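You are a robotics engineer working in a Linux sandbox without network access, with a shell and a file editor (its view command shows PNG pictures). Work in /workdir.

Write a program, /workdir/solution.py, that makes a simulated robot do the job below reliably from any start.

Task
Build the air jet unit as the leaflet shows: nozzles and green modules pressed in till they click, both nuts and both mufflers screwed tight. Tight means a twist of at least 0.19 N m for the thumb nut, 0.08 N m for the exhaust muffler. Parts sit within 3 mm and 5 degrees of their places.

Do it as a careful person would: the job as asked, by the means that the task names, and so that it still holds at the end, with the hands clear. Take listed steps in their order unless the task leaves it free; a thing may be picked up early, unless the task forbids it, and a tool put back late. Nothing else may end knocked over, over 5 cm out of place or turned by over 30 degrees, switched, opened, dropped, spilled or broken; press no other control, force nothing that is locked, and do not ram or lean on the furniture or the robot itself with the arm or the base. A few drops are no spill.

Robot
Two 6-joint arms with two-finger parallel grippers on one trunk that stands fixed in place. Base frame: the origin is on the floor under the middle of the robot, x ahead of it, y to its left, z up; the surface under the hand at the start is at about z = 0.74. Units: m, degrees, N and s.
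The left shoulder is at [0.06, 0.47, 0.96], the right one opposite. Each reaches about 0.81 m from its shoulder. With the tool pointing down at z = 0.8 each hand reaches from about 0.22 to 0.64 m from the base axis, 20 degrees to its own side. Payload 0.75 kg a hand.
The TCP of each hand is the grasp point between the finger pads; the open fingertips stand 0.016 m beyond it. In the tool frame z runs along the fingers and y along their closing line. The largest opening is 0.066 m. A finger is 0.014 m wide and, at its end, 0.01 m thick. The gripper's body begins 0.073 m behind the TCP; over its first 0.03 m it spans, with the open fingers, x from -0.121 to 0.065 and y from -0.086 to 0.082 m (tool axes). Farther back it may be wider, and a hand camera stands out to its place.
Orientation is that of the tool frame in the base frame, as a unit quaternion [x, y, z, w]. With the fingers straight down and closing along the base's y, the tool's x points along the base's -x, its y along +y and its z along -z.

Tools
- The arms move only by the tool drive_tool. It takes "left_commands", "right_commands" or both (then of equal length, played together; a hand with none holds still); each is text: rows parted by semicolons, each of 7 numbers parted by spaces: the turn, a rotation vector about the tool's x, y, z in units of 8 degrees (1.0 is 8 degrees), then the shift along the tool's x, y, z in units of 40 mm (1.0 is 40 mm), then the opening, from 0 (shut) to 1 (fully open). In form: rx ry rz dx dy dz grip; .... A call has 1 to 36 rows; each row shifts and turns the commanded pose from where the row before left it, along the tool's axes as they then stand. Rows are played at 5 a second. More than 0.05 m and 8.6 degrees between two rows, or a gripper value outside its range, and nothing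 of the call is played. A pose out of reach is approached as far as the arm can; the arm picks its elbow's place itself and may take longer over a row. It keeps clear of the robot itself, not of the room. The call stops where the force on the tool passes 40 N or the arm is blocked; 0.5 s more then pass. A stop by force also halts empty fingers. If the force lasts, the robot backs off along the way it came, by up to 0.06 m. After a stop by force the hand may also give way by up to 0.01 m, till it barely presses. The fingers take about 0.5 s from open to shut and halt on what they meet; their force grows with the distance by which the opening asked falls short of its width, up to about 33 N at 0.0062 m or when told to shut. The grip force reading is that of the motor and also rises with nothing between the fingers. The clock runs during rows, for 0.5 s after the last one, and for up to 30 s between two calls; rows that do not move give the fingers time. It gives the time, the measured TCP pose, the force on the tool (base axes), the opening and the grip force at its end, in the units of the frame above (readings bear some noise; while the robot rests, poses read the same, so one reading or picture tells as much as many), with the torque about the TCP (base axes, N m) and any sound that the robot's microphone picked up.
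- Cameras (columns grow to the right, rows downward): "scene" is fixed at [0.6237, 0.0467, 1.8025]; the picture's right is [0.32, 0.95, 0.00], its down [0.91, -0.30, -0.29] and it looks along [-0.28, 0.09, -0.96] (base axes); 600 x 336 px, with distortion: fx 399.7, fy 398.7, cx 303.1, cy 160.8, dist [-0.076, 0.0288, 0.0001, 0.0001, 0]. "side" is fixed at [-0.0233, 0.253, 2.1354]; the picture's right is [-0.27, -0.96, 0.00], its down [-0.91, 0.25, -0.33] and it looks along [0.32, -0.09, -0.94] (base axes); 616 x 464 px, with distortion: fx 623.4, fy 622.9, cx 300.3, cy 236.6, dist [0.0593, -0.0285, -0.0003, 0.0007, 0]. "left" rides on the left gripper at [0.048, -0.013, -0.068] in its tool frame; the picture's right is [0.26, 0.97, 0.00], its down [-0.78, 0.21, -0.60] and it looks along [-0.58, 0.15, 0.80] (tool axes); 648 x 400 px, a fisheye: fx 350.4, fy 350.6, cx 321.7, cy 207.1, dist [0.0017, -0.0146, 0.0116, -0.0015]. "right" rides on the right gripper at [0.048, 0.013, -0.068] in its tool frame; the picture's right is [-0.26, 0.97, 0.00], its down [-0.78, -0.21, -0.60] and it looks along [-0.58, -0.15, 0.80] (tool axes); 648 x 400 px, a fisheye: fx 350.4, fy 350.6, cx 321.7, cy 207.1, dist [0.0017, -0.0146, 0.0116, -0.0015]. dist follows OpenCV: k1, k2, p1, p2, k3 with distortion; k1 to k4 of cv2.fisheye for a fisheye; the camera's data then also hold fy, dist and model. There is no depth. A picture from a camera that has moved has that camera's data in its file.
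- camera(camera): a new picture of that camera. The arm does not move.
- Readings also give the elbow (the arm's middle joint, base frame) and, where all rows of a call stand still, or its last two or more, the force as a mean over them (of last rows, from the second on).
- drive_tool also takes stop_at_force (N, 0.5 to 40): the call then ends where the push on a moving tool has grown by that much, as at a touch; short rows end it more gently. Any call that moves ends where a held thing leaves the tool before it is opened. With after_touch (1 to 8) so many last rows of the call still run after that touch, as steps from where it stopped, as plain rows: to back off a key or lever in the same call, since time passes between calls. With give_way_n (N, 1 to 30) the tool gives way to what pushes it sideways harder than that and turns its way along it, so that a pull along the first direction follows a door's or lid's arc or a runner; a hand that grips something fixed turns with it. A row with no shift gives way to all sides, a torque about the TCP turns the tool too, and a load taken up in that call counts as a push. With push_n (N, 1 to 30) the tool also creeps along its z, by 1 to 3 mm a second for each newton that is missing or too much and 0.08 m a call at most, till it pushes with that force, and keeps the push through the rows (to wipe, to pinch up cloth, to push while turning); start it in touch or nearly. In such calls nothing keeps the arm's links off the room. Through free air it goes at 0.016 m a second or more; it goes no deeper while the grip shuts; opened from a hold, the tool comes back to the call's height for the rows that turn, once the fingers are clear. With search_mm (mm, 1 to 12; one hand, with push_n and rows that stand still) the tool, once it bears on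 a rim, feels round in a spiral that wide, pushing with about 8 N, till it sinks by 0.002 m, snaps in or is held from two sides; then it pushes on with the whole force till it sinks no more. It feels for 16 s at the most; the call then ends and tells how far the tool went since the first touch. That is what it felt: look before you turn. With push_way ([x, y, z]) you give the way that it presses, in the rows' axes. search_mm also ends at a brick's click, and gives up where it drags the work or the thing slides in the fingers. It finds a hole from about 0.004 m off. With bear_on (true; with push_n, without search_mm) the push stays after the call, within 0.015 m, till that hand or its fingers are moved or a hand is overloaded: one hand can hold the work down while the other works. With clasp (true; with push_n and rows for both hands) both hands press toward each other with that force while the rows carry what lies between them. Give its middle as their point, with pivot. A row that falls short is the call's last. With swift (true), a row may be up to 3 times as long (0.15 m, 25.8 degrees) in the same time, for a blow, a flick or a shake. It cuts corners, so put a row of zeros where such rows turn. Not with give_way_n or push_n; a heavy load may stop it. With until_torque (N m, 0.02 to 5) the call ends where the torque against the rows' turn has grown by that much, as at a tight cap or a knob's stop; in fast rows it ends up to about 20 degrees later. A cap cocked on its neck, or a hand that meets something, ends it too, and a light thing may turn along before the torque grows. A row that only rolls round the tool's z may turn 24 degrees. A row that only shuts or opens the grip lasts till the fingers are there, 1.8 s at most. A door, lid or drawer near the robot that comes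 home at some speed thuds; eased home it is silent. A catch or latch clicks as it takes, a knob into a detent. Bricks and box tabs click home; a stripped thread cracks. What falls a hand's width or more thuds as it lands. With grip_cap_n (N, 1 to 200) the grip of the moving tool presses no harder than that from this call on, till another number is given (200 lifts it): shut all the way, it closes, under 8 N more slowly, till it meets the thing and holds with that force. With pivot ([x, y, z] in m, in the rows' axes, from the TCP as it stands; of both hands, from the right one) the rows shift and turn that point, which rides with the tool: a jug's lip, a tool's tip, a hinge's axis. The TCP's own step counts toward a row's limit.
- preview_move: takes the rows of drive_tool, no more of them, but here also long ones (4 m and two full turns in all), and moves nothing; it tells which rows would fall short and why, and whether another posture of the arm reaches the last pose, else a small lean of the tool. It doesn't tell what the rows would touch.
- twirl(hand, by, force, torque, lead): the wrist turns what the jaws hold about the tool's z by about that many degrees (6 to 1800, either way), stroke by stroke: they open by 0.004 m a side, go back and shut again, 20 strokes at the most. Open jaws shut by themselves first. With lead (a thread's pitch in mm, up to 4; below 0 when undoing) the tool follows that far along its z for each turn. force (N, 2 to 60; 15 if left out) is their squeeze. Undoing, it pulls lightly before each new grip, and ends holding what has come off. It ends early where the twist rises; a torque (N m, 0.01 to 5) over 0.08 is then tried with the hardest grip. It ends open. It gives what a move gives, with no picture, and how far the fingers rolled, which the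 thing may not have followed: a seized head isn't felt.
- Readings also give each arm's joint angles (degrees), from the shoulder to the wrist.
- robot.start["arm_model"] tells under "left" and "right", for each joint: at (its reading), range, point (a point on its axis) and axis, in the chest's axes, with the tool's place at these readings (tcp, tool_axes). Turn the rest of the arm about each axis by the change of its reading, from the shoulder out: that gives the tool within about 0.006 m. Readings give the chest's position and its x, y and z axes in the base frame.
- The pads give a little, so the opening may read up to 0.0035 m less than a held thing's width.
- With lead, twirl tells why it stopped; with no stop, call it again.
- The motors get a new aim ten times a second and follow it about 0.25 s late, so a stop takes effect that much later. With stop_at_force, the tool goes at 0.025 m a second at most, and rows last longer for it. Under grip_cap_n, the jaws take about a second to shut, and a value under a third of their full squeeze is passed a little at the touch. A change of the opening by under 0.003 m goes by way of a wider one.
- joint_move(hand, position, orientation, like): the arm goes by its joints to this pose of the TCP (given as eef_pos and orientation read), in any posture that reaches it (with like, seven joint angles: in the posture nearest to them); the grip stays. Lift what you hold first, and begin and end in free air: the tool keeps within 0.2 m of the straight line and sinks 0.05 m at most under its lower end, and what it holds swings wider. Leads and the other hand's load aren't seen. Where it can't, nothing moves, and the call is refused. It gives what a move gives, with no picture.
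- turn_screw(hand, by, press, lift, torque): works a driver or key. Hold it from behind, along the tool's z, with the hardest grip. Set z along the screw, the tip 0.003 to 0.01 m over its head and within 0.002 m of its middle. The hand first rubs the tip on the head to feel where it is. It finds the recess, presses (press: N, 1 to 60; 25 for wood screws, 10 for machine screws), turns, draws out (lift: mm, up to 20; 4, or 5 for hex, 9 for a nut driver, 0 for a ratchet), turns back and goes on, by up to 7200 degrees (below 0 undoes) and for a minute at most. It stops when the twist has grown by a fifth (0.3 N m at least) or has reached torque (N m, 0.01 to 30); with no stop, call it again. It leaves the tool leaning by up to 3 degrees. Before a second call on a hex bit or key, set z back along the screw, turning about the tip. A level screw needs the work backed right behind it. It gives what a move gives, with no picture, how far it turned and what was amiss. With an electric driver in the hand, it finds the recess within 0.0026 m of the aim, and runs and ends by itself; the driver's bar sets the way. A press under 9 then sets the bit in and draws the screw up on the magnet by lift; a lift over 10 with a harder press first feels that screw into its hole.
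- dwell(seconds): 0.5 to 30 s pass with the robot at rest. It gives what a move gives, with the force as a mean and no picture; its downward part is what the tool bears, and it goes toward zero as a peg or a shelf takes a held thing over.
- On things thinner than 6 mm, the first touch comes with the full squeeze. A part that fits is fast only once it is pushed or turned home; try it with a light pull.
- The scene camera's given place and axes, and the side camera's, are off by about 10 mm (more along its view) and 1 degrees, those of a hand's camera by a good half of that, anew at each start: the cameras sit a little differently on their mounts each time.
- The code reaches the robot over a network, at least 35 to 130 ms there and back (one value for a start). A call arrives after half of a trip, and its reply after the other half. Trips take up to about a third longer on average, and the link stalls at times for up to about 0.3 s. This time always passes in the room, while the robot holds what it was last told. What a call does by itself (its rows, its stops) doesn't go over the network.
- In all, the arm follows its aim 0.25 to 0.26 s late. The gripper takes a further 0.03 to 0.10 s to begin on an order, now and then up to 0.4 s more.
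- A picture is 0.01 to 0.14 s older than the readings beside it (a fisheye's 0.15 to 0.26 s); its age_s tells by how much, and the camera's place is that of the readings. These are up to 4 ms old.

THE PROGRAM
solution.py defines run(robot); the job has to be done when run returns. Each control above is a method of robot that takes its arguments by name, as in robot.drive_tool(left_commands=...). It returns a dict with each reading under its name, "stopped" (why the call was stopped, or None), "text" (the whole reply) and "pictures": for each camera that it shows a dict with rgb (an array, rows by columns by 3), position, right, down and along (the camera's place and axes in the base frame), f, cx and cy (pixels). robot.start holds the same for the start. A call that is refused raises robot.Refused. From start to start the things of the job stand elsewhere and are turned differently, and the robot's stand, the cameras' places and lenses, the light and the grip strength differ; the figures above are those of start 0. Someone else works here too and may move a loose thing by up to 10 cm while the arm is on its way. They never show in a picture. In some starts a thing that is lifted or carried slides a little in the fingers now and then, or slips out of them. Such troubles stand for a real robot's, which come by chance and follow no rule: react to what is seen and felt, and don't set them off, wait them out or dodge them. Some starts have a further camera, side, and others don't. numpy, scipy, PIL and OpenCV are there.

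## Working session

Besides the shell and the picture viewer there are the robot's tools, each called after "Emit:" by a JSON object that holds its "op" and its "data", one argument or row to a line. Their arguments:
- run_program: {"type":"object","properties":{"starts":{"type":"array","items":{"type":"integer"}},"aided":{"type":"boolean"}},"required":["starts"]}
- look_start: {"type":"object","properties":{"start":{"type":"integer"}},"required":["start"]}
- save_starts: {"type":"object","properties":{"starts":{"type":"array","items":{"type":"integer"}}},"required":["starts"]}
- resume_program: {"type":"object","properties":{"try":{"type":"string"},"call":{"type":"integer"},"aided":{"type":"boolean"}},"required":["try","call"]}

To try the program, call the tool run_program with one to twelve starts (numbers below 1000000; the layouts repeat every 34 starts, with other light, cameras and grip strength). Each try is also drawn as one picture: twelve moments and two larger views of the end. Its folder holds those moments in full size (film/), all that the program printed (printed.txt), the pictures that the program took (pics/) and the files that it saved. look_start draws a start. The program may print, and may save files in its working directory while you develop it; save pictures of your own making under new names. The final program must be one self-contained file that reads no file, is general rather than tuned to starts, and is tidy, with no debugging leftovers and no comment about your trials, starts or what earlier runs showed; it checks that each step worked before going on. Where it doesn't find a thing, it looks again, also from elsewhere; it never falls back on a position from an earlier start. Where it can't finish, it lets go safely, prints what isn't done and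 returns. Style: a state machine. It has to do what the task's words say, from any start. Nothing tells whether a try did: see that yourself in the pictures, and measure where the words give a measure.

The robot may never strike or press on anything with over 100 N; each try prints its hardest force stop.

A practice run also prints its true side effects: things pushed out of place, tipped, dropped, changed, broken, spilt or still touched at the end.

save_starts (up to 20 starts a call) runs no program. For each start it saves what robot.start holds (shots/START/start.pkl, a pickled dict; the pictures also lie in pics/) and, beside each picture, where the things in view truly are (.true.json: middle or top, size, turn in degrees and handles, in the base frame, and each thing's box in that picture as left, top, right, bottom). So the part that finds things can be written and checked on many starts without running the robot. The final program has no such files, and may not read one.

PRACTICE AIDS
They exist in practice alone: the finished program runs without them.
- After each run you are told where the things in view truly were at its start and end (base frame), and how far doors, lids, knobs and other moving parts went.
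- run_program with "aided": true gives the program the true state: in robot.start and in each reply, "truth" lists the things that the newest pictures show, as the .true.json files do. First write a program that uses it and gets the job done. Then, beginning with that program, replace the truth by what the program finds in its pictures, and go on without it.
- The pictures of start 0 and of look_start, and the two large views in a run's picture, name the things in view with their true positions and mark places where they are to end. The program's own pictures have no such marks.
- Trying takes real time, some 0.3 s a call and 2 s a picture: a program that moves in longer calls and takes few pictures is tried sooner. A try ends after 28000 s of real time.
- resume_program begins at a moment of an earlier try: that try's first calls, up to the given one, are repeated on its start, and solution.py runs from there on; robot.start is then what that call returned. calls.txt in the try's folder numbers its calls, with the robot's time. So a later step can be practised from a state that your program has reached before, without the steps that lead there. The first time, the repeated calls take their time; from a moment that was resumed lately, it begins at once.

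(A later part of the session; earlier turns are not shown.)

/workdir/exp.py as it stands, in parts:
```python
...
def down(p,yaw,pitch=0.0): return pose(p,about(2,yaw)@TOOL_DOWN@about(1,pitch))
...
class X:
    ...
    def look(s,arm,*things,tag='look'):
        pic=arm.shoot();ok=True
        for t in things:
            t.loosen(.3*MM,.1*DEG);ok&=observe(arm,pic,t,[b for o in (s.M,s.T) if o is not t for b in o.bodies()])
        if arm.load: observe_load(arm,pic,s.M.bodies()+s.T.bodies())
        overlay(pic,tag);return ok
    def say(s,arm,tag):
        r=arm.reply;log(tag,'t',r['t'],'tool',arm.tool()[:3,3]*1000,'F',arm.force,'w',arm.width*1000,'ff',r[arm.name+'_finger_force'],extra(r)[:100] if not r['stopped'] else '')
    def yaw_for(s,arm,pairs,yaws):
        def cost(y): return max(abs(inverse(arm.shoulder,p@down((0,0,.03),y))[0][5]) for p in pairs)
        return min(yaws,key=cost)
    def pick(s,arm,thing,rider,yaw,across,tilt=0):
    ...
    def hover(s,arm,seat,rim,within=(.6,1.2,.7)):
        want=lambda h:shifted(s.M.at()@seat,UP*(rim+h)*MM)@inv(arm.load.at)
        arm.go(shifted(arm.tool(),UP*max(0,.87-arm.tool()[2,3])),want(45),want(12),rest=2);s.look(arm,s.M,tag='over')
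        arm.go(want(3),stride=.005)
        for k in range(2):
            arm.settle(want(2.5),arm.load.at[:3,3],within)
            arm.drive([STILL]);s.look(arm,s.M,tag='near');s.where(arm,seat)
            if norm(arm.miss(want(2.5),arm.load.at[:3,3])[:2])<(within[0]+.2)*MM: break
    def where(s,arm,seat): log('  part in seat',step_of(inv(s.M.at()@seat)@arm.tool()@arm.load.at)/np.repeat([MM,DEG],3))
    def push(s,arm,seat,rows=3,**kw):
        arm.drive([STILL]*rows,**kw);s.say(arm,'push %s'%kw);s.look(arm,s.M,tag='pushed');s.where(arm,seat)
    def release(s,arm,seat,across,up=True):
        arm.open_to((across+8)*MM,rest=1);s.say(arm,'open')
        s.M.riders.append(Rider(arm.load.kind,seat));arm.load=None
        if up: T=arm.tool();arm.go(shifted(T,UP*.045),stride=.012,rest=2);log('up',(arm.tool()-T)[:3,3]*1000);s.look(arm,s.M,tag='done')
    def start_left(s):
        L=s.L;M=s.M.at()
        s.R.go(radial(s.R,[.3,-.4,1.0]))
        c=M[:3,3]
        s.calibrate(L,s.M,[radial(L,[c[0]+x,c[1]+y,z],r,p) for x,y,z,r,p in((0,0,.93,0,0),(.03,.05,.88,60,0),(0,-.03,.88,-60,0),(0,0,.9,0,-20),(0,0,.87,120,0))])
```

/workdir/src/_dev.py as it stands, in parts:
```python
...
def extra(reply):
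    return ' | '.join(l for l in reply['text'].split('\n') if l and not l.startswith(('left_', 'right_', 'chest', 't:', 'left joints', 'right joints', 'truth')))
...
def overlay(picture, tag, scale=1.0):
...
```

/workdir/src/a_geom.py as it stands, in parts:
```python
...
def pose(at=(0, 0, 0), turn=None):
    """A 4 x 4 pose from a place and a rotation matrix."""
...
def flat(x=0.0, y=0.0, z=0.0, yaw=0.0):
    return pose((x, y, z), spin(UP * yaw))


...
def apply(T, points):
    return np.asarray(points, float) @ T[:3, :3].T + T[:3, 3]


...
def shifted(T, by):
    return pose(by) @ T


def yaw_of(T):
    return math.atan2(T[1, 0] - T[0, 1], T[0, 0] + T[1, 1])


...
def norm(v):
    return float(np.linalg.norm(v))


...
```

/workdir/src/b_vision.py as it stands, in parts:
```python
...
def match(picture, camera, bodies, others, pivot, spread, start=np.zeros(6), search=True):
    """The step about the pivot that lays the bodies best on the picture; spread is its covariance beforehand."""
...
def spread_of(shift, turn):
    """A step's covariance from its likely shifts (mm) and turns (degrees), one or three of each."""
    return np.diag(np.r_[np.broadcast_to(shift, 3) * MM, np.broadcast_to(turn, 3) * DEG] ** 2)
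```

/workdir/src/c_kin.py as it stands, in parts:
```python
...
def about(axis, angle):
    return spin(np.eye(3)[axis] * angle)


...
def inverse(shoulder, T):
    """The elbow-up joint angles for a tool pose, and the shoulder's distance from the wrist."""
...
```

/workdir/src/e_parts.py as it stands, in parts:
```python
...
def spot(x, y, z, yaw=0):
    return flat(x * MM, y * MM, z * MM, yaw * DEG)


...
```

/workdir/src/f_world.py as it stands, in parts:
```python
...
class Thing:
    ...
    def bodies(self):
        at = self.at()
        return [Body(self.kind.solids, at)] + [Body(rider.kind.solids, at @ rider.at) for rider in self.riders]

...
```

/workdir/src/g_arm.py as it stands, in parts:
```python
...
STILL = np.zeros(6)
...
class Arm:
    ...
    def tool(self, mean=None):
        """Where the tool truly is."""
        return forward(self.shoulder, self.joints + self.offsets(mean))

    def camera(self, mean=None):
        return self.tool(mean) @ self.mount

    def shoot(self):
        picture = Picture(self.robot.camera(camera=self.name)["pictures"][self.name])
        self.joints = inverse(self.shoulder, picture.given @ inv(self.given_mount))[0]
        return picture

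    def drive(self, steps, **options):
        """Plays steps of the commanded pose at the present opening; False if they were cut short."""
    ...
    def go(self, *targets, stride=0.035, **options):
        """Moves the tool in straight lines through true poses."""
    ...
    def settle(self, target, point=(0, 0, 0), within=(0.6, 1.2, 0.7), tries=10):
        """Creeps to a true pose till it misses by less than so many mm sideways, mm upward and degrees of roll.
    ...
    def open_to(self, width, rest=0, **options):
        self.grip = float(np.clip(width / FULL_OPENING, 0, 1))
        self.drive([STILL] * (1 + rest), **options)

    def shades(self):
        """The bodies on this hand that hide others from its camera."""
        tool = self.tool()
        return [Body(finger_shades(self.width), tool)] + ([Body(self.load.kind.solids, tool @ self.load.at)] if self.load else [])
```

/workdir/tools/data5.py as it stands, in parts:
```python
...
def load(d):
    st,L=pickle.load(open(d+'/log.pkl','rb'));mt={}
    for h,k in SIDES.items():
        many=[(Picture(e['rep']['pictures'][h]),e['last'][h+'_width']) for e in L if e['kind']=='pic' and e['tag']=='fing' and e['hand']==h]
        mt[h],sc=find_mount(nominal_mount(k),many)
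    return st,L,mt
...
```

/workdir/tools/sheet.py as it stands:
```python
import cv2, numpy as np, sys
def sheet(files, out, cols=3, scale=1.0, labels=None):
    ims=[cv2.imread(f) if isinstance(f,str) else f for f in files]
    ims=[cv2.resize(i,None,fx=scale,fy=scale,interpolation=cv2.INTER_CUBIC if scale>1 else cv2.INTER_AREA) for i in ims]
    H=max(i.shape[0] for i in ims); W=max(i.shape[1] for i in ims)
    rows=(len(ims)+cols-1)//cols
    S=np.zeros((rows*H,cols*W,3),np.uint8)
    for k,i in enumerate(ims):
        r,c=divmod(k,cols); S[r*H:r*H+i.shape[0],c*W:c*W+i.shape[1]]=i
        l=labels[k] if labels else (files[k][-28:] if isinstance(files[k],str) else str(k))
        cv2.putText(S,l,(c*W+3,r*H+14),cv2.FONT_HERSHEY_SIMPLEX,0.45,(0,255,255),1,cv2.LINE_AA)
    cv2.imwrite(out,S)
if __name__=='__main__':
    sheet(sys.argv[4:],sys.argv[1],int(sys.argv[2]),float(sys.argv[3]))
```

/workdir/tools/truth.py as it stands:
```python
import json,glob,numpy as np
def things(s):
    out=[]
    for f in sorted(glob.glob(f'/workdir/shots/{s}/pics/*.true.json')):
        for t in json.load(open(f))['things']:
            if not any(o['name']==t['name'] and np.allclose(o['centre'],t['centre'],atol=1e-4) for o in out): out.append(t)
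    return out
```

View /workdir/v/a.png

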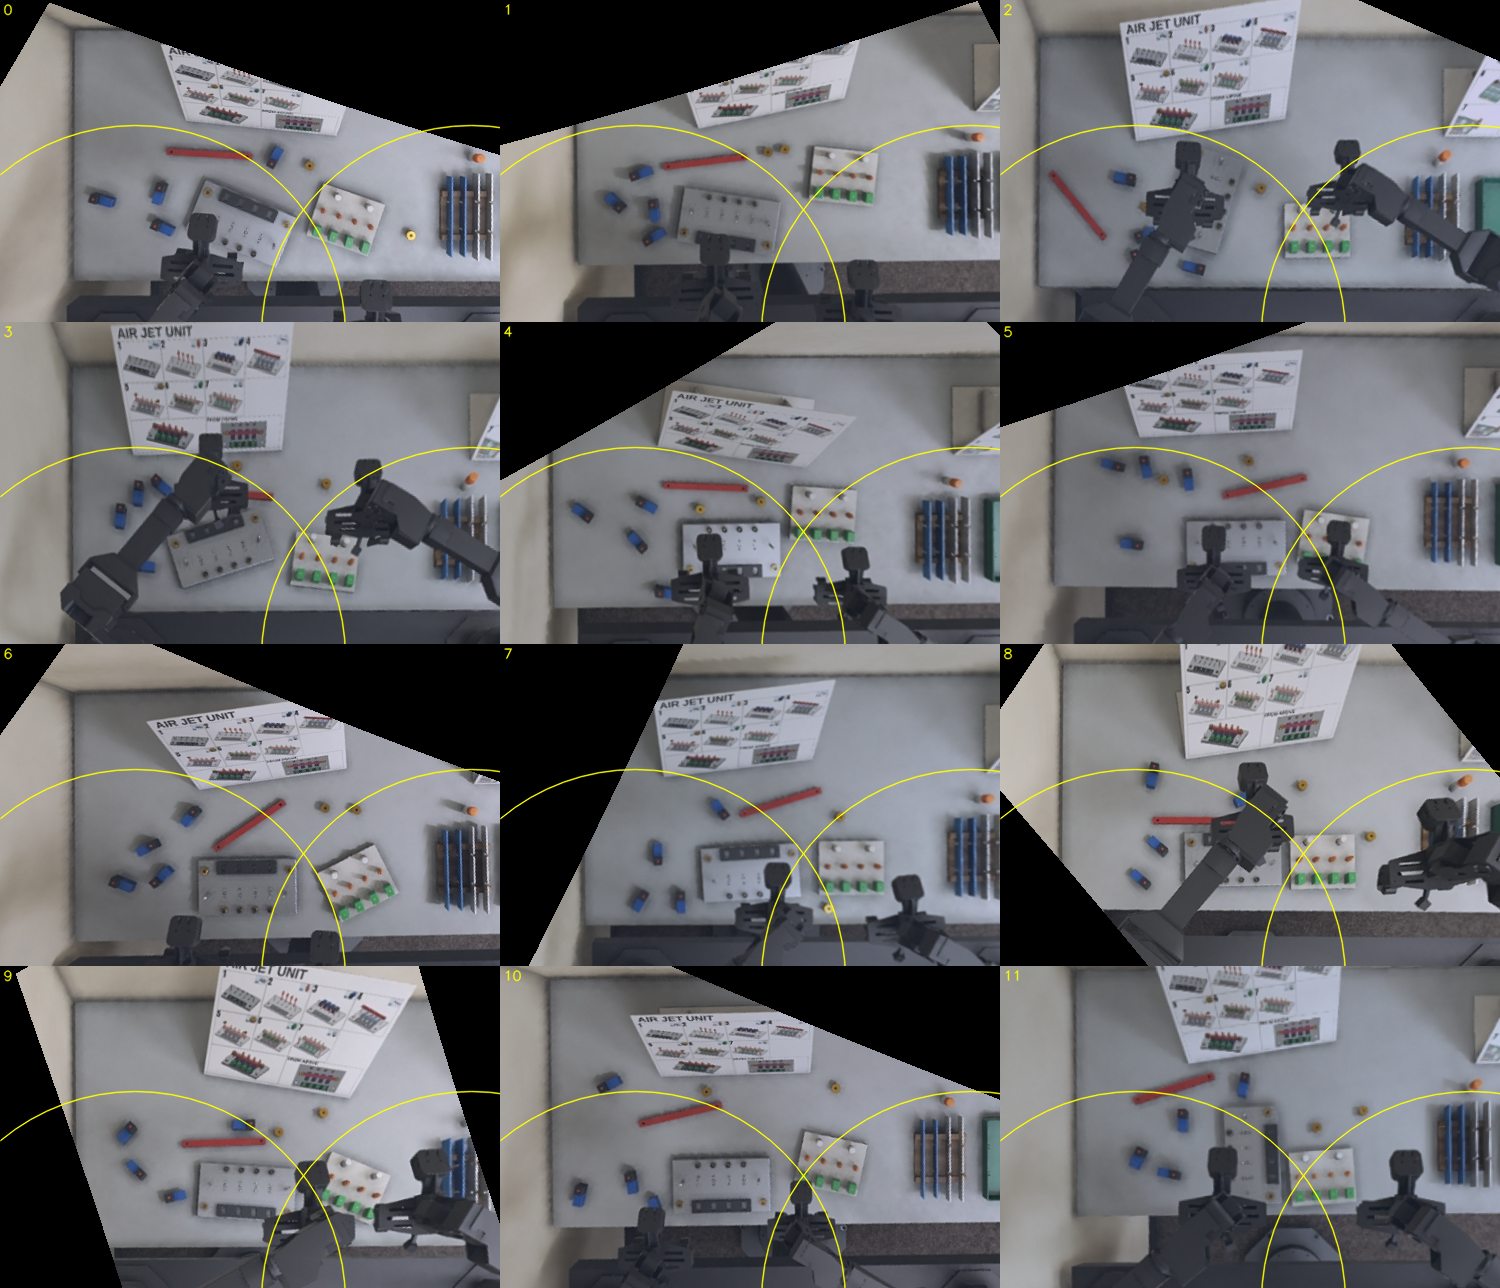

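```bash
cd /workdir && cat > solution.py <<'E'
import sys; sys.path.insert(0,'/workdir')
from exp import *
def run(robot):
    s=X(robot);L=s.L;s.start_left()
    near=lambda k:min((r for r in s.T.riders if r.kind is k),key=lambda r:norm((s.T.at()@r.at)[:3,3]-L.shoulder))
    def sink(seat,depth,stride=.003):
        T=shifted(s.M.at()@seat,-UP*depth*MM)@inv(L.load.at);L.go(T,stride=stride,free=False,rest=2);s.say(L,'sunk');s.look(L,s.M,tag='sunk');s.where(L,seat)
        return (inv(s.M.at()@seat)@L.tool()@L.load.at)[2,3]
    def tz(): return float(np.array(L.reply['left_wrist_torque'])@L.read[:3,2])
    def roll(deg,step=24,**kw):
        n=math.ceil(abs(deg)/step);return L.drive([np.r_[0,0,0,0,0,deg/n*DEG]]*n,**kw)
    def truth(name):
        r=robot.camera(camera='left');return [np.array(t['centre'])*1000 for t in r.get('truth',[]) if t['name']==name]
    def screw(kind,seat,name,across,high,light):
        L.open_to((across+8)*MM,rest=1);L.load=None
        for k in range(16):
            p=apply(s.M.at()@seat,np.array(kind.hold)*MM)+UP*high*MM
            roll(-150-L.joints[5]/DEG)
            T=pose(p,about(2,yaw_of(L.tool()@TOOL_DOWN))@TOOL_DOWN);L.settle(T,within=(.8,1.5,5),tries=4)
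            L.open_to(0);z0=L.tool()[:3,3]
            roll(10);t0=tz()
            ok=roll(290,until_torque=light)
            log('stroke',k,'q5',L.joints[5]/DEG,'tz',t0,tz(),'moved',(L.tool()[:3,3]-z0)*1000,'F',L.force,'w',L.width*1000,extra(L.reply)[:150])
            if not ok:
                for j in range(14):
                    roll(4);log('   creep',j,'q5',L.joints[5]/DEG,'cmd',inverse(L.shoulder,L.aim)[0][5]/DEG,'tz',tz(),'F',L.force,extra(L.reply)[:60])
                    if 'crack' in L.reply['text'] or L.joints[5]>170*DEG: break
            L.open_to((across+8)*MM,rest=1);L.drive([STILL]*2)
            pic=L.shoot();at=s.M.at()@shifted(seat,UP*high*MM)
            fit=match(pic,L.camera(),[Body(kind.solids,at)],L.shades()+s.M.bodies(),at,spread_of((.7,.7,2),.3));overlay(pic,'screw')
            log('   seen high',high+fit.step[2]/MM,fit.step[:2]/MM,fit.score,fit.count,truth(name))
            if fit.score>.5: high+=fit.step[2]/MM
            if not ok and high<1.5: break
        s.M.riders.append(Rider(kind,seat));T=L.tool();L.go(shifted(T,UP*.045),stride=.012,rest=2)
    for v,(k,seat) in zip([t for t in s.loose if t.kind is VALVE],UNIT_SEATS[4:8:3]):
        yaw=s.yaw_for(L,[v.at(),s.M.at()@seat],[90*DEG,-90*DEG])
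        s.pick(L,v,None,yaw,24);s.hover(L,seat,6)
        if sink(seat,2)>1.5*MM: s.push(L,seat,push_n=8,search_mm=3)
        s.release(L,seat,24)
    v=[t for t in s.loose if t.kind is BAR][0];seat=spot(0,18,45)
    yaw,flip=min(((y,f) for y in (0,math.pi) for f in (0,math.pi)),key=lambda a:max(abs(inverse(L.shoulder,p@down((0,0,.03),a[0]))[0][5]) for p in (v.at(),s.M.at()@seat@flat(yaw=a[1]))))
    seat=seat@flat(yaw=flip)
    s.pick(L,v,None,yaw,18);s.hover(L,seat,23,(.5,1.2,.2))
    if sink(seat,-14)>19*MM: s.push(L,seat,push_n=6,search_mm=2)
    sink(seat,1)
    s.release(L,seat,18)
    v=[t for t in s.loose if t.kind is NUT][0];seat=min((spot(x,18,55) for x in(-105,105)),key=lambda a:norm((s.M.at()@a)[:3,3]-L.shoulder))
    yaw=s.yaw_for(L,[v.at(),s.M.at()@seat],np.arange(8)*45*DEG)
    s.pick(L,v,None,yaw,26);s.hover(L,seat,12)
    if sink(seat,-6)>11*MM: s.push(L,seat,push_n=6,search_mm=2)
    log('=====nut')
    screw(NUT,seat,'thumb nut',26,9,.1)
    r=near(MUFFLER);seat=min((a for k,a in UNIT_SEATS[15:]),key=lambda a:norm((s.M.at()@a)[:3,3]-L.shoulder));yaw=s.yaw_for(L,[s.T.at()@r.at,s.M.at()@seat],np.arange(8)*45*DEG)
    if norm((s.T.at()@r.at)[:2,3]-L.shoulder[:2])>.595: return
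    s.pick(L,s.T,r,yaw,17);s.hover(L,seat,7)
    if sink(seat,-1)>6*MM: s.push(L,seat,push_n=6,search_mm=2)
    log('=====muffler')
    screw(MUFFLER,seat,'exhaust muffler',17,3.4,.05)
    print('.'*2400)
E
python3 - <<'E'
import sys; sys.path[:0]=['/workdir/src','/workdir/tools']
from h_sight import *
from truth import things
sh=np.array([.06,.47])
for s in range(34):
    T=things(s);g=lambda n:[t for t in T if t['name']==n]
    d=lambda n:[round(norm(np.array(t['centre'][:2])-sh),2) for t in g(n)]
    nz=g('air nozzle');c=np.mean([t['centre'] for t in nz],0);A=flat(c[0],c[1],TABLE,(nz[0]['yaw']-180)*DEG)
    print(s,'valve',d('solenoid valve'),'bar',d('clamp bar'),'nut',d('thumb nut'),'muf',[round(norm((A@a)[:2,3]-sh),2) for k,a in TRAY_SEATS[8:]])
E
```

```text
0 valve [0.38, 0.31, 0.63, 0.4] bar [0.54] nut [0.68] muf [0.74, 0.68]
1 valve [0.28, 0.35, 0.38, 0.45] bar [0.52] nut [0.66] muf [0.8, 0.74]
2 valve [0.25, 0.21, 0.44, 0.29] bar [0.4] nut [0.36] muf [0.66, 0.58]
3 valve [0.47, 0.27, 0.41, 0.5] bar [0.55] nut [0.63] muf [0.68, 0.61]
4 valve [0.44, 0.21, 0.44, 0.33] bar [0.53] nut [0.46] muf [0.74, 0.68]
5 valve [0.53, 0.31, 0.52, 0.53] bar [0.6] nut [0.5] muf [0.71, 0.64]
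6 valve [0.52, 0.31, 0.34, 0.41] bar [0.57] nut [0.8] muf [0.74, 0.65]
7 valve [0.24, 0.35, 0.52, 0.22] bar [0.62] nut [0.55] muf [0.72, 0.64]
8 valve [0.57, 0.28, 0.59, 0.37] bar [0.47] nut [0.71] muf [0.68, 0.61]
9 valve [0.31, 0.47, 0.36, 0.58] bar [0.51] nut [0.62] muf [0.76, 0.7]
10 valve [0.32, 0.32, 0.6, 0.26] bar [0.53] nut [0.82] muf [0.75, 0.69]
11 valve [0.37, 0.53, 0.41, 0.68] bar [0.61] nut [0.71] muf [0.7, 0.62]
12 valve [0.62, 0.32, 0.57, 0.42] bar [0.7] nut [0.62] muf [0.71, 0.63]
13 valve [0.3, 0.21, 0.21, 0.58] bar [0.47] nut [0.76] muf [0.76, 0.68]
14 valve [0.5, 0.3, 0.4, 0.33] bar [0.54] nut [0.58] muf [0.74, 0.66]
15 valve [0.32, 0.68, 0.72, 0.49] bar [0.46] nut [0.6] muf [0.76, 0.67]
16 valve [0.47, 0.39, 0.64, 0.28] bar [0.41] nut [0.51] muf [0.73, 0.64]
17 valve [0.31, 0.4, 0.24, 0.47] bar [0.53] nut [0.53] muf [0.7, 0.61]
18 valve [0.5, 0.44, 0.6, 0.61] bar [0.67] nut [0.71] muf [0.76, 0.69]
19 valve [0.29, 0.28, 0.45, 0.47] bar [0.58] nut [0.8] muf [0.76, 0.69]
20 valve [0.36, 0.27, 0.35, 0.41] bar [0.51] nut [0.58] muf [0.74, 0.66]
21 valve [0.34, 0.45, 0.56, 0.54] bar [0.62] nut [0.79] muf [0.7, 0.63]
22 valve [0.29, 0.42, 0.18, 0.26] bar [0.41] nut [0.53] muf [0.69, 0.62]
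23 valve [0.25, 0.46, 0.5, 0.39] bar [0.71] nut [0.6] muf [0.8, 0.72]
24 valve [0.43, 0.36, 0.28, 0.34] bar [0.59] nut [0.46] muf [0.76, 0.67]
25 valve [0.39, 0.34, 0.45, 0.53] bar [0.61] nut [0.67] muf [0.81, 0.73]
26 valve [0.4, 0.35, 0.47, 0.5] bar [0.57] nut [0.8] muf [0.77, 0.73]
27 valve [0.66, 0.38, 0.34, 0.4] bar [0.52] nut [0.7] muf [0.72, 0.66]
28 valve [0.49, 0.54, 0.3, 0.38] bar [0.53] nut [0.68] muf [0.81, 0.73]
29 valve [0.32, 0.45, 0.39, 0.65] bar [0.6] nut [0.71] muf [0.81, 0.78]
30 valve [0.41, 0.43, 0.31, 0.31] bar [0.5] nut [0.65] muf [0.7, 0.62]
31 valve [0.41, 0.45, 0.24, 0.5] bar [0.44] nut [0.56] muf [0.65, 0.56]
32 valve [0.58, 0.49, 0.48, 0.33] bar [0.68] nut [0.78] muf [0.74, 0.67]
33 valve [0.56, 0.53, 0.42, 0.32] bar [0.67] nut [0.55] muf [0.7, 0.62]
```

Emit:
{"op": "run_program", "data": {
  "starts": [2,31],
  "aided": true
}}

```text
start 2: the program crashed; ended at 139 s after 104 calls; force stops 0; side effects: none; picture: runs/012_start2/film.png
truly, at the start (base frame, m): valve manifold middle [0.443, 0.278, 0.773], turned 164.0 degrees; solenoid valve middle [0.254, 0.305, 0.756], turned -16.0 degrees; solenoid valve middle [0.27, 0.462, 0.756], turned 111.0 degrees; solenoid valve middle [0.5, 0.497, 0.756], turned -12.0 degrees; solenoid valve middle [0.344, 0.44, 0.756], turned -158.0 degrees; clamp bar middle [0.429, 0.629, 0.745], turned -140.0 degrees; driver module middle [0.309, 0.033, 0.764], turned -89.0 degrees; air nozzle middle [0.364, 0.034, 0.763], turned -179.0 degrees; driver module middle [0.31, -0.013, 0.764], turned -89.0 degrees; air nozzle middle [0.365, -0.012, 0.763], turned -179.0 degrees; driver module middle [0.311, -0.059, 0.764], turned -89.0 degrees; air nozzle middle [0.366, -0.058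, 0.763], turned -179.0 degrees; driver module middle [0.312, -0.105, 0.764], turned -89.0 degrees; air nozzle middle [0.367, -0.104, 0.763], turned -179.0 degrees; thumb nut middle [0.423, 0.44, 0.748], turned -129.0 degrees; exhaust muffler middle [0.415, 0.012, 0.765], turned -179.0 degrees
truly, at the end (base frame, m): valve manifold middle [0.444, 0.278, 0.773], turned 164.0 degrees; solenoid valve middle [0.503, 0.257, 0.777], turned 164.0 degrees; solenoid valve middle [0.382, 0.291, 0.777], turned 164.0 degrees; solenoid valve middle [0.5, 0.497, 0.756], turned -12.0 degrees; solenoid valve middle [0.344, 0.44, 0.756], turned -158.0 degrees; clamp bar middle [0.439, 0.263, 0.79], turned 164.0 degrees; driver module middle [0.309, 0.033, 0.764], turned -89.0 degrees; air nozzle middle [0.364, 0.034, 0.763], turned -179.0 degrees; driver module middle [0.31, -0.013, 0.764], turned -89.0 degrees; air nozzle middle [0.365, -0.012, 0.763], turned -179.0 degrees; driver module middle [0.311, -0.059, 0.764], turned -89.0 degrees; air nozzle middle [0.366, -0.058, 0.763], turned -179.0 degrees; driver module middle [0.312, -0.105, 0.764], turned -89.0 degrees; air nozzle middle [0.367, -0.104, 0.763], turned -179.0 degrees; thumb nut middle [0.329, 0.264, 0.774], turned 113.0 degrees; exhaust muffler middle [0.415, 0.012, 0.765], turned -179.0 degrees
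-0.1  0.7] w 17.3 ff 29.1 
   obs left manifold 0.89 270 [-0.07  0.1   0.34] [ 0.07 -0.01  0.03]
   load bar 1.0 149 [-0.21  0.01  0.05] [0.03 0.05 0.  ] [1.37 0.24 0.4  0.74 0.33 0.11]
  part in seat [-0.77  0.01 15.04  0.2  -0.01 -0.24]
sunk t 111.4 tool [441.39 262.96 803.12] F [1.4 0.5 2.5] w 17.3 ff 28.7 
   obs left manifold 0.8 260 [-0.03  0.19  0.26] [0.11 0.   0.02]
   load bar 0.94 129 [-0.05  0.05  0.17] [-0.1  -0.09 -0.01] [1.44 0.25 0.44 0.75 0.35 0.12]
  part in seat [-1.06 -0.02 -0.89  0.11  0.08  0.03]
open t 112.9 tool [440.52 263.52 801.29] F [ 0.3 -0.1  0.5] w 26.3 ff 0.0 
up [ 1.66 -1.6  46.68]
   obs left manifold 0.9 470 [ 0.17 -0.18 -0.4 ] [0.23 0.07 0.12]
   obs left nut 0.6 58 [ 2.7  -0.75 -0.69] [0.01 0.1  0.19]
   settled 2 [-1.03 -0.16 -0.64] [-0.08 -0.21  0.04]
shut t 122.1 tool [425.61 439.42 761.78] F [-1.7  0.9  2.5] w 24.3 ff 28.5 
lift [-2.06 -0.35  9.77]
lifted t 125.3 tool [424.2  439.64 810.99] F [-0.7  0.7 -2.2] w 24.3 ff 29.0 
   load nut 0.79 59 [-0.77  0.22  1.46] [-0.22  0.11 -0.  ] [0.35 0.21 0.49 0.86 1.25 0.99]
   obs left manifold 0.7 307 [-0.86  0.7  -0.35] [ 0.21  0.07 -0.04]
   load nut 0.75 52 [-0.03  0.09  0.05] [-0.08  0.27 -0.  ] [0.37 0.2  0.52 0.83 1.14 0.99]
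   settled 2 [-0.36 -0.21 -0.97] [-0.32 -0.28 -0.04]
   obs left manifold 0.76 346 [-0.14  0.1   0.13] [ 0.12 -0.01  0.06]
   load nut 0.83 53 [-0.12  0.03  0.16] [ 0.05  0.01 -0.03] [0.39 0.21 0.59 0.86 1.24 0.99]
  part in seat [-0.43  0.16 15.16 -0.04 -0.43 -0.  ]
sunk t 135.4 tool [339.25 293.63 828.32] F [-1.1  0.7 13.1] w 24.3 ff 28.9 
   obs left manifold 0.75 342 [0.22 0.06 0.14] [0.11 0.   0.04]
   load nut 0.79 52 [ 0.07 -0.02 -0.08] [ 0.05 -0.23  0.  ] [0.39 0.2  0.58 0.87 1.25 0.99]
  part in seat [-0.32  1.55  9.83  0.58  0.04  0.29]
=====nut
Traceback (most recent call last):
  File "solution.py", line 52, in run
    screw(NUT,seat,'thumb nut',26,9,.1)
    ~~~~~^^^^^^^^^^^^^^^^^^^^^^^^^^^^^^
  File "solution.py", line 19, in screw
    T=pose(p,about(2,yaw_of(L.tool()@TOOL_DOWN))@TOOL_DOWN);L.settle(T,within=(.8,1.5,5),tries=4)
                            ~~~~~~~~^~~~~~~~~~
ValueError: matmul: Input operand 1 has a mismatch in its core dimension 0, with gufunc signature (n?,k),(k,m?)->(n?,m?) (size 3 is different from 4)

start 31: the program crashed; ended at 152 s after 124 calls; force stops 0; side effects: jet bar is still touched; picture: runs/012_start31/film.png
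truly, at the start (base frame, m): valve manifold middle [0.351, 0.303, 0.773], turned 84.0 degrees; solenoid valve middle [0.466, 0.509, 0.756], turned -176.0 degrees; solenoid valve middle [0.485, 0.618, 0.756], turned 50.0 degrees; solenoid valve middle [0.297, 0.512, 0.756], turned -60.0 degrees; solenoid valve middle [0.52, 0.266, 0.756], turned 177.0 degrees; clamp bar middle [0.469, 0.32, 0.745], turned -88.0 degrees; driver module middle [0.275, 0.007, 0.764], turned -77.0 degrees; air nozzle middle [0.329, 0.019, 0.763], turned -167.0 degrees; driver module middle [0.285, -0.038, 0.764], turned -77.0 degrees; air nozzle middle [0.339, -0.026, 0.763], turned -167.0 degrees; driver module middle [0.295, -0.083, 0.764], turned -77.0 degrees; air nozzle middle [0.349, -0.071, 0.763], turned -167.0 degrees; driver module middle [0.305, -0.128, 0.764], turned -77.0 degrees; air nozzle middle [0.359, -0.116, 0.763], turned -167.0 degrees; thumb nut middle [0.471, 0.085, 0.748], turned -179.0 degrees; exhaust muffler middle [0.382, 0.008, 0.765], turned -167.0 degrees
truly, at the end (base frame, m): valve manifold middle [0.351, 0.303, 0.773], turned 84.0 degrees; solenoid valve middle [0.341, 0.24, 0.777], turned 84.0 degrees; solenoid valve middle [0.533, 0.675, 0.756], turned 62.0 degrees; solenoid valve middle [0.297, 0.512, 0.756], turned -60.0 degrees; solenoid valve middle [0.52, 0.266, 0.756], turned 177.0 degrees; clamp bar middle [0.336, 0.305, 0.8], turned -96.0 degrees; driver module middle [0.275, 0.007, 0.764], turned -77.0 degrees; air nozzle middle [0.329, 0.019, 0.763], turned -167.0 degrees; driver module middle [0.285, -0.038, 0.764], turned -77.0 degrees; air nozzle middle [0.339, -0.026, 0.763], turned -167.0 degrees; driver module middle [0.295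, -0.083, 0.764], turned -77.0 degrees; air nozzle middle [0.349, -0.071, 0.763], turned -167.0 degrees; driver module middle [0.305, -0.128, 0.764], turned -77.0 degrees; air nozzle middle [0.359, -0.116, 0.763], turned -167.0 degrees; thumb nut middle [0.346, 0.409, 0.813], turned 84.0 degrees; exhaust muffler middle [0.382, 0.008, 0.765], turned -167.0 degrees
0.1] w 17.2 ff 32.2 
   obs left manifold 0.86 214 [ 0.03 -0.15 -0.08] [-0.09 -0.05 -0.07]
   load bar 1.0 196 [ 0.03 -0.   -0.02] [ 0.01 -0.02  0.  ] [1.03 0.13 0.29 0.91 0.29 0.05]
  part in seat [ 0.14  0.51 14.31  0.05 -0.34  0.15]
sunk t 116.6 tool [335.5  305.65 811.08] F [-8.4  5.2 32.6] w 17.0 ff 32.0 
   obs left manifold 0.79 200 [ 0.37  0.09 -0.05] [-0.1  -0.07 -0.07]
   load bar 1.0 184 [ 0.15 -0.01 -0.12] [-0.04  0.15  0.1 ] [1.09 0.13 0.29 0.89 0.28 0.05]
  part in seat [-0.05  0.61  9.23  0.34 -0.14  0.27]
open t 119.3 tool [335.09 305.59 811.42] F [0.  0.  0.3] w 26.1 ff 0.0 
up [ 0.65  0.2  46.31]
   obs left manifold 0.71 349 [ 0.53 -0.07  0.05] [-0.01  0.2   0.19]
   obs left nut 0.83 85 [ 0.27 -0.88 -1.88] [ 0.14  0.13 -0.08]
   settled 4 [-1.16 -0.12  0.54] [-0.11  0.   -0.16]
shut t 131.3 tool [472.07  84.84 760.51] F [ 1.7 -2.2 -0.1] w 25.0 ff 32.1 
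lift [-0.73  1.16 11.29]
lifted t 134.5 tool [471.5  85.4 810.3] F [ 0.   1.  -2.4] w 25.0 ff 31.6 
   load nut 0.68 54 [0.85 0.01 0.68] [ 0.06  0.03 -0.01] [0.36 0.21 0.49 0.88 1.45 0.99]
   obs left manifold 0.67 345 [-0.9   0.11 -0.55] [0.01 0.14 0.02]
   load nut 0.66 50 [0.23 0.08 0.03] [-0.13 -0.17  0.04] [0.3  0.19 0.47 0.85 1.13 0.98]
   settled 5 [ 0.38 -0.05 -0.18] [ 0.1  -0.1  -0.05]
   obs left manifold 0.65 336 [-0.19 -0.1   0.2 ] [-0.04 -0.01  0.  ]
   load nut 0.66 51 [ 0.04  0.05 -0.05] [-0.06 -0.08  0.02] [0.33 0.19 0.53 0.85 1.15 0.98]
  part in seat [-0.23  0.27 14.7   0.09  0.17 -0.08]
sunk t 147.3 tool [345.93 408.29 823.73] F [-1.2  0.   8.8] w 25.0 ff 32.5 
   obs left manifold 0.64 326 [-0.06  0.24 -0.01] [-0.03  0.02 -0.01]
   load nut 0.53 41 [ 0.07 -0.   -0.12] [0.02 0.17 0.03] [0.35 0.18 0.58 0.85 1.19 0.98]
  part in seat [-0.57 -0.28  7.61 -0.11  0.24 -0.05]
=====nut
Traceback (most recent call last):
  File "solution.py", line 52, in run
    screw(NUT,seat,'thumb nut',26,9,.1)
    ~~~~~^^^^^^^^^^^^^^^^^^^^^^^^^^^^^^
  File "solution.py", line 19, in screw
    T=pose(p,about(2,yaw_of(L.tool()@TOOL_DOWN))@TOOL_DOWN);L.settle(T,within=(.8,1.5,5),tries=4)
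                            ~~~~~~~~^~~~~~~~~~
ValueError: matmul: Input operand 1 has a mismatch in its core dimension 0, with gufunc signature (n?,k),(k,m?)->(n?,m?) (size 3 is different from 4)
```

```bash
cd /workdir && ls runs/012_start31/ && grep -v "obs\|load " runs/012_start31/printed.txt | tail -42 | head -32 | cut -c1-200; python3 tools/sheet.py v/a.png 3 .8 $(ls runs/012_start31/o0*.jpg | tail -13 | head -9)
```

```text
calls.txt
film
film.png
o001_cal.jpg
o002_cal.jpg
o003_cal.jpg
o004_cal.jpg
o005_cal.jpg
o006_hover.jpg
o007_held.jpg
o008_over.jpg
o009_near.jpg
o010_sunk.jpg
o011_done.jpg
o012_hover.jpg
o013_held.jpg
o014_over.jpg
o015_near.jpg
o016_sunk.jpg
o017_done.jpg
o018_hover.jpg
o019_held.jpg
o020_over.jpg
o021_near.jpg
o022_near.jpg
o023_sunk.jpg
o024_sunk.jpg
o025_done.jpg
o026_hover.jpg
o027_held.jpg
o028_over.jpg
o029_near.jpg
o030_sunk.jpg
pics
printed.txt
solution.py
lifted t 62.9 tool [480.18 623.24 814.27] F [-0.1  0.  -2.5] w 0.0 ff 24.5 
   settled 5 [0.06 0.29 0.73] [-0.05 -0.23  0.25]
  part in seat [-0.42 -0.24  7.53  0.25 -0.08 -0.3 ]
sunk t 75.1 tool [347.29 365.71 783.55] F [-0.5  1.  10.1] w 0.0 ff 24.7 
  part in seat [-0.9  -1.37 -0.55 -0.   -0.03 -0.35]
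open t 77.4 tool [347.58 365.6  783.65] F [ 0.8  0.4 -0.4] w 32.2 ff 0.0 
up [ 0.09 -1.98 45.02]
   settled 3 [-0.07 -0.27  0.71] [-0.51  0.06 -0.03]
shut t 88.7 tool [470.5  319.38 757.19] F [ 1.2 -1.1  0.6] w 17.2 ff 32.2 
lift [-1.8   0.85  9.37]
lifted t 91.9 tool [470.71 320.26 807.7 ] F [-0.5  1.1 -4.3] w 17.2 ff 32.2 
   unsettled [ 0.92 -1.19  0.96] [-0.27 -0.28 -0.06]
  part in seat [-1.23 -1.4  24.39 -0.36  0.12  0.01]
   settled 8 [-0.09 -0.4   0.94] [ 0.13 -0.02 -0.01]
  part in seat [-0.   -1.53 24.47 -0.48 -0.27 -0.09]
sunk t 114.0 tool [335.27 305.38 816.48] F [ 0.4 -0.8 -0.1] w 17.2 ff 32.2 
  part in seat [ 0.14  0.51 14.31  0.05 -0.34  0.15]
sunk t 116.6 tool [335.5  305.65 811.08] F [-8.4  5.2 32.6] w 17.0 ff 32.0 
  part in seat [-0.05  0.61  9.23  0.34 -0.14  0.27]
open t 119.3 tool [335.09 305.59 811.42] F [0.  0.  0.3] w 26.1 ff 0.0 
up [ 0.65  0.2  46.31]
   settled 4 [-1.16 -0.12  0.54] [-0.11  0.   -0.16]
shut t 131.3 tool [472.07  84.84 760.51] F [ 1.7 -2.2 -0.1] w 25.0 ff 32.1 
lift [-0.73  1.16 11.29]
lifted t 134.5 tool [471.5  85.4 810.3] F [ 0.   1.  -2.4] w 25.0 ff 31.6 
   settled 5 [ 0.38 -0.05 -0.18] [ 0.1  -0.1  -0.05]
  part in seat [-0.23  0.27 14.7   0.09  0.17 -0.08]
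sunk t 147.3 tool [345.93 408.29 823.73] F [-1.2  0.   8.8] w 25.0 ff 32.5 
  part in seat [-0.57 -0.28  7.61 -0.11  0.24 -0.05]
=====nut
Traceback (most recent call last):
```

View /workdir/v/a.png

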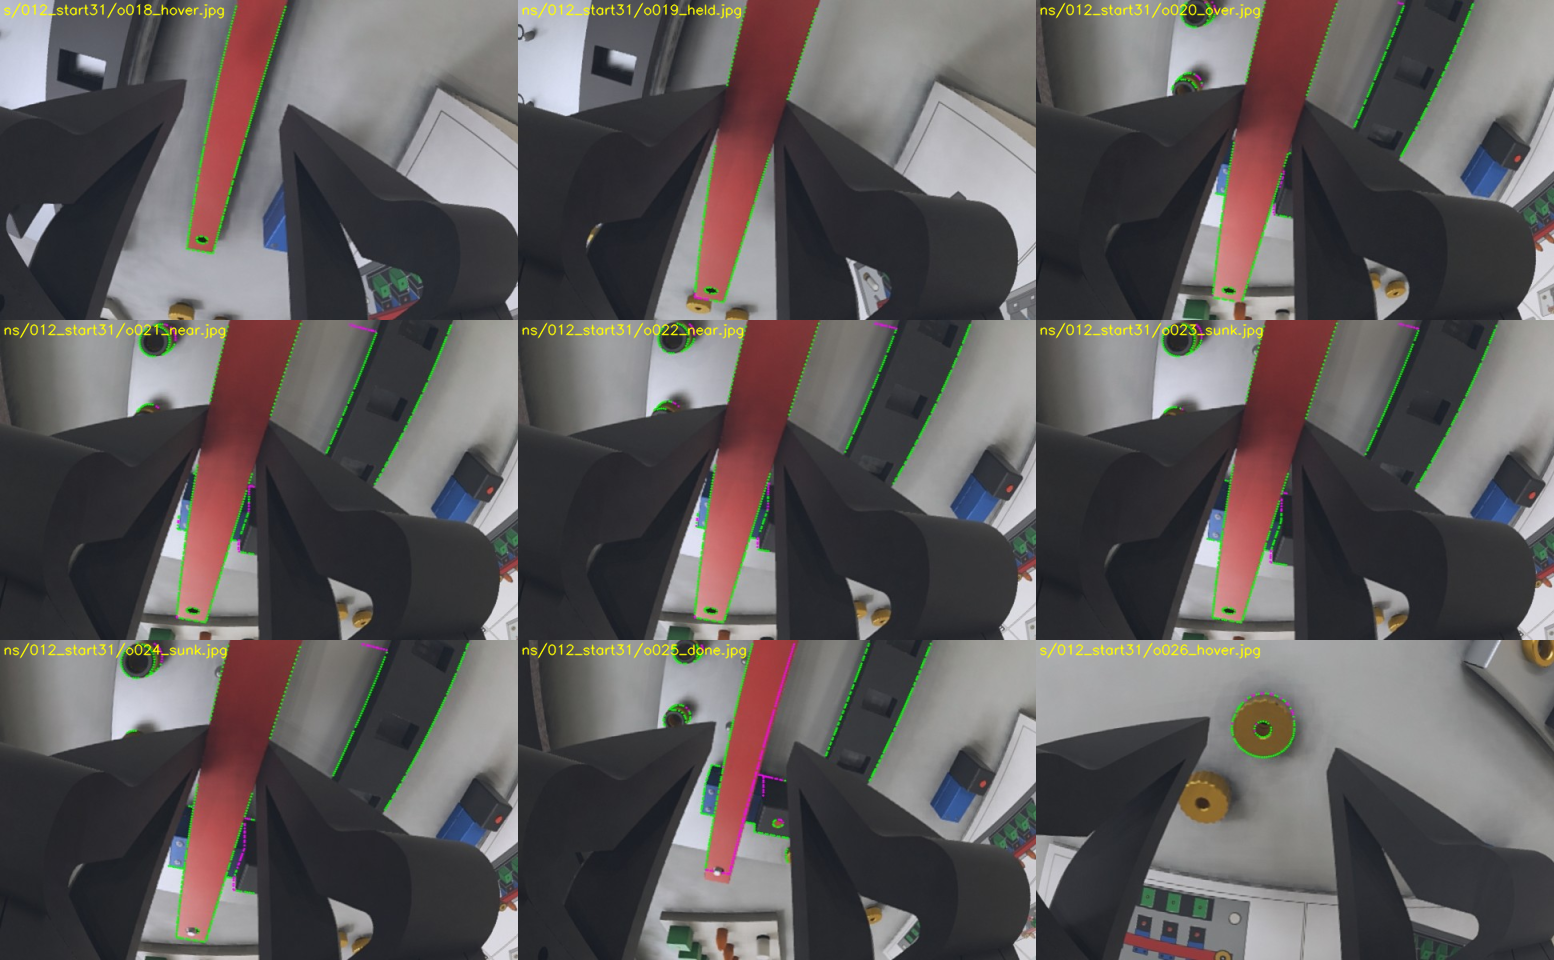

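```bash
cd /workdir && ls runs/012_start31/pics | head -50 | tr '\n' ' '; python3 - <<'E'
import sys; sys.path[:0]=['/workdir/tools']
from sheet import *
import glob
P=sorted(glob.glob('/workdir/runs/012_start31/pics/*left.png'));print(len(P))
ims=[cv2.imread(P[k]) for k in (-8,-7,-6)]
crop=[i[130:360,170:370] for i in ims]
Q=sorted(glob.glob('/workdir/runs/012_start31/film/*'));print(Q)
sheet(crop+[cv2.imread(P[k])[0:230,200:400] for k in(-3,-2,-1)],'/workdir/v/a.png',3,2.4)
E
```

```text
000_left.json 000_left.png 000_right.json 000_right.png 000_scene.json 000_scene.png 000_side.json 000_side.png 004_left.json 004_left.png 006_left.json 006_left.png 009_left.json 009_left.png 011_left.json 011_left.png 014_left.json 014_left.png 017_left.json 017_left.png 025_left.json 025_left.png 028_left.json 028_left.png 034_left.json 034_left.png 037_left.json 037_left.png 040_left.json 040_left.png 043_left.json 043_left.png 051_left.json 051_left.png 054_left.json 054_left.png 063_left.json 063_left.png 065_left.json 065_left.png 069_left.json 069_left.png 072_left.json 072_left.png 081_left.json 081_left.png 084_left.json 084_left.png 098_left.json 098_left.png 31
['/workdir/runs/012_start31/film/00_0s.png', '/workdir/runs/012_start31/film/01_14s.png', '/workdir/runs/012_start31/film/02_27s.png', '/workdir/runs/012_start31/film/03_46s.png', '/workdir/runs/012_start31/film/04_61s.png', '/workdir/runs/012_start31/film/05_72s.png', '/workdir/runs/012_start31/film/06_84s.png', '/workdir/runs/012_start31/film/07_95s.png', '/workdir/runs/012_start31/film/08_106s.png', '/workdir/runs/012_start31/film/09_126s.png', '/workdir/runs/012_start31/film/10_141s.png', '/workdir/runs/012_start31/film/11_152s.png']
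```

View /workdir/v/a.png

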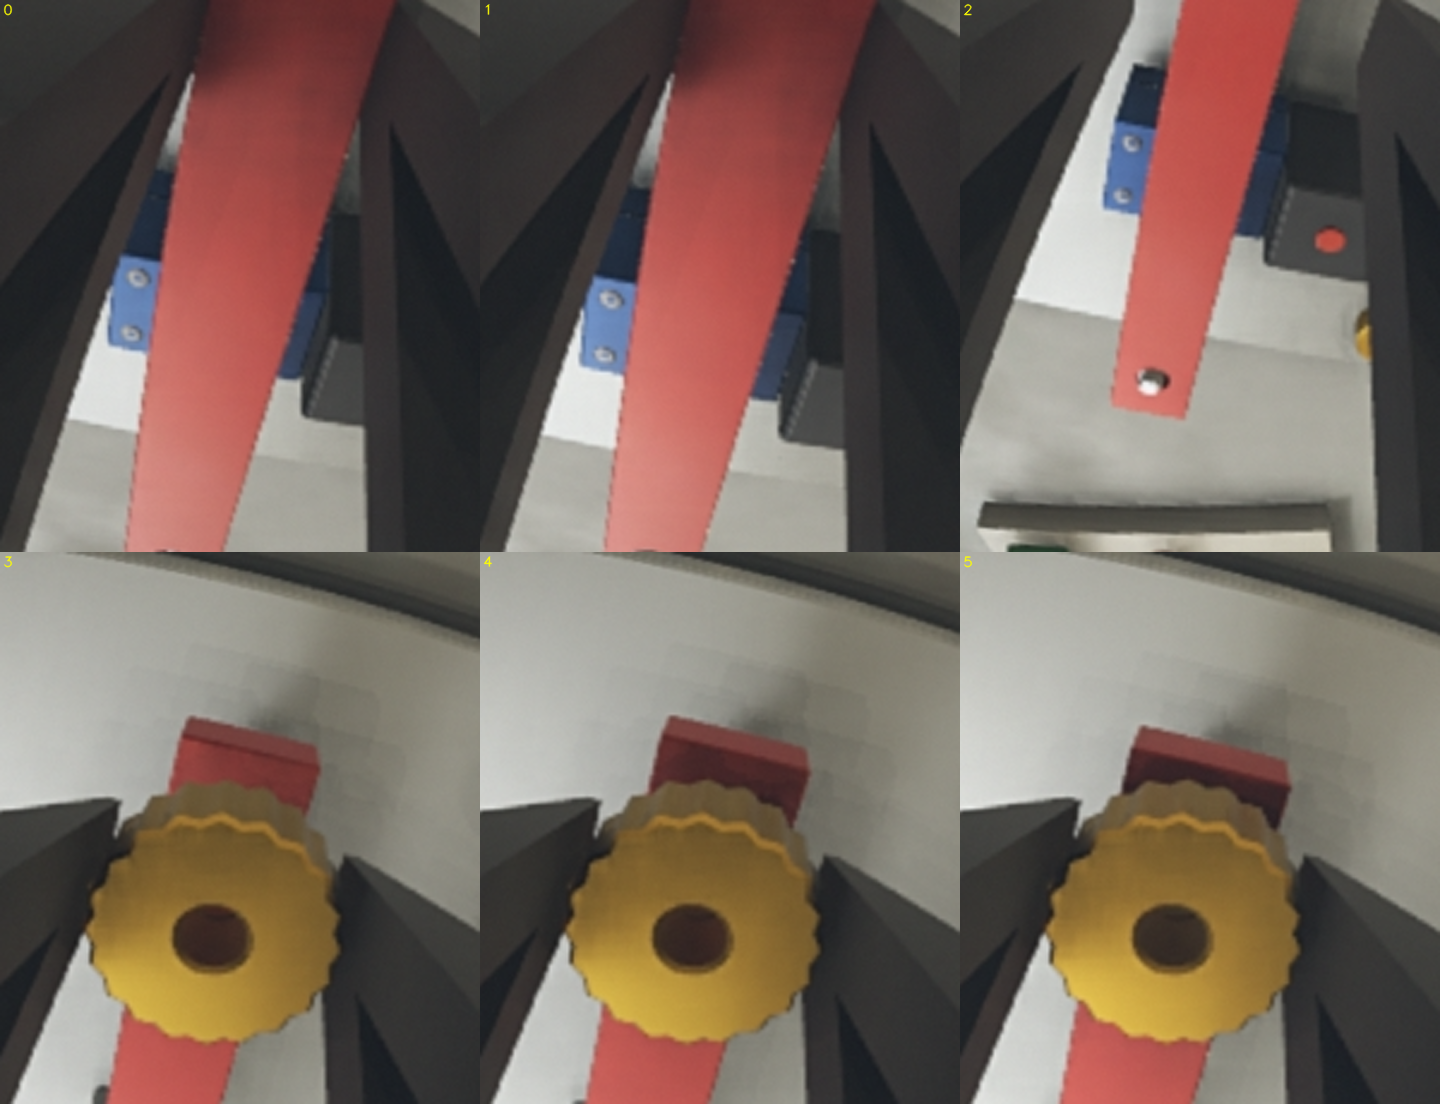

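```bash
cd /workdir && python3 tools/sheet.py v/a.png 4 .62 $(ls runs/012_start2/o0*.jpg | sed -n '3,12p;25,30p')
```

```text
(no output)
```

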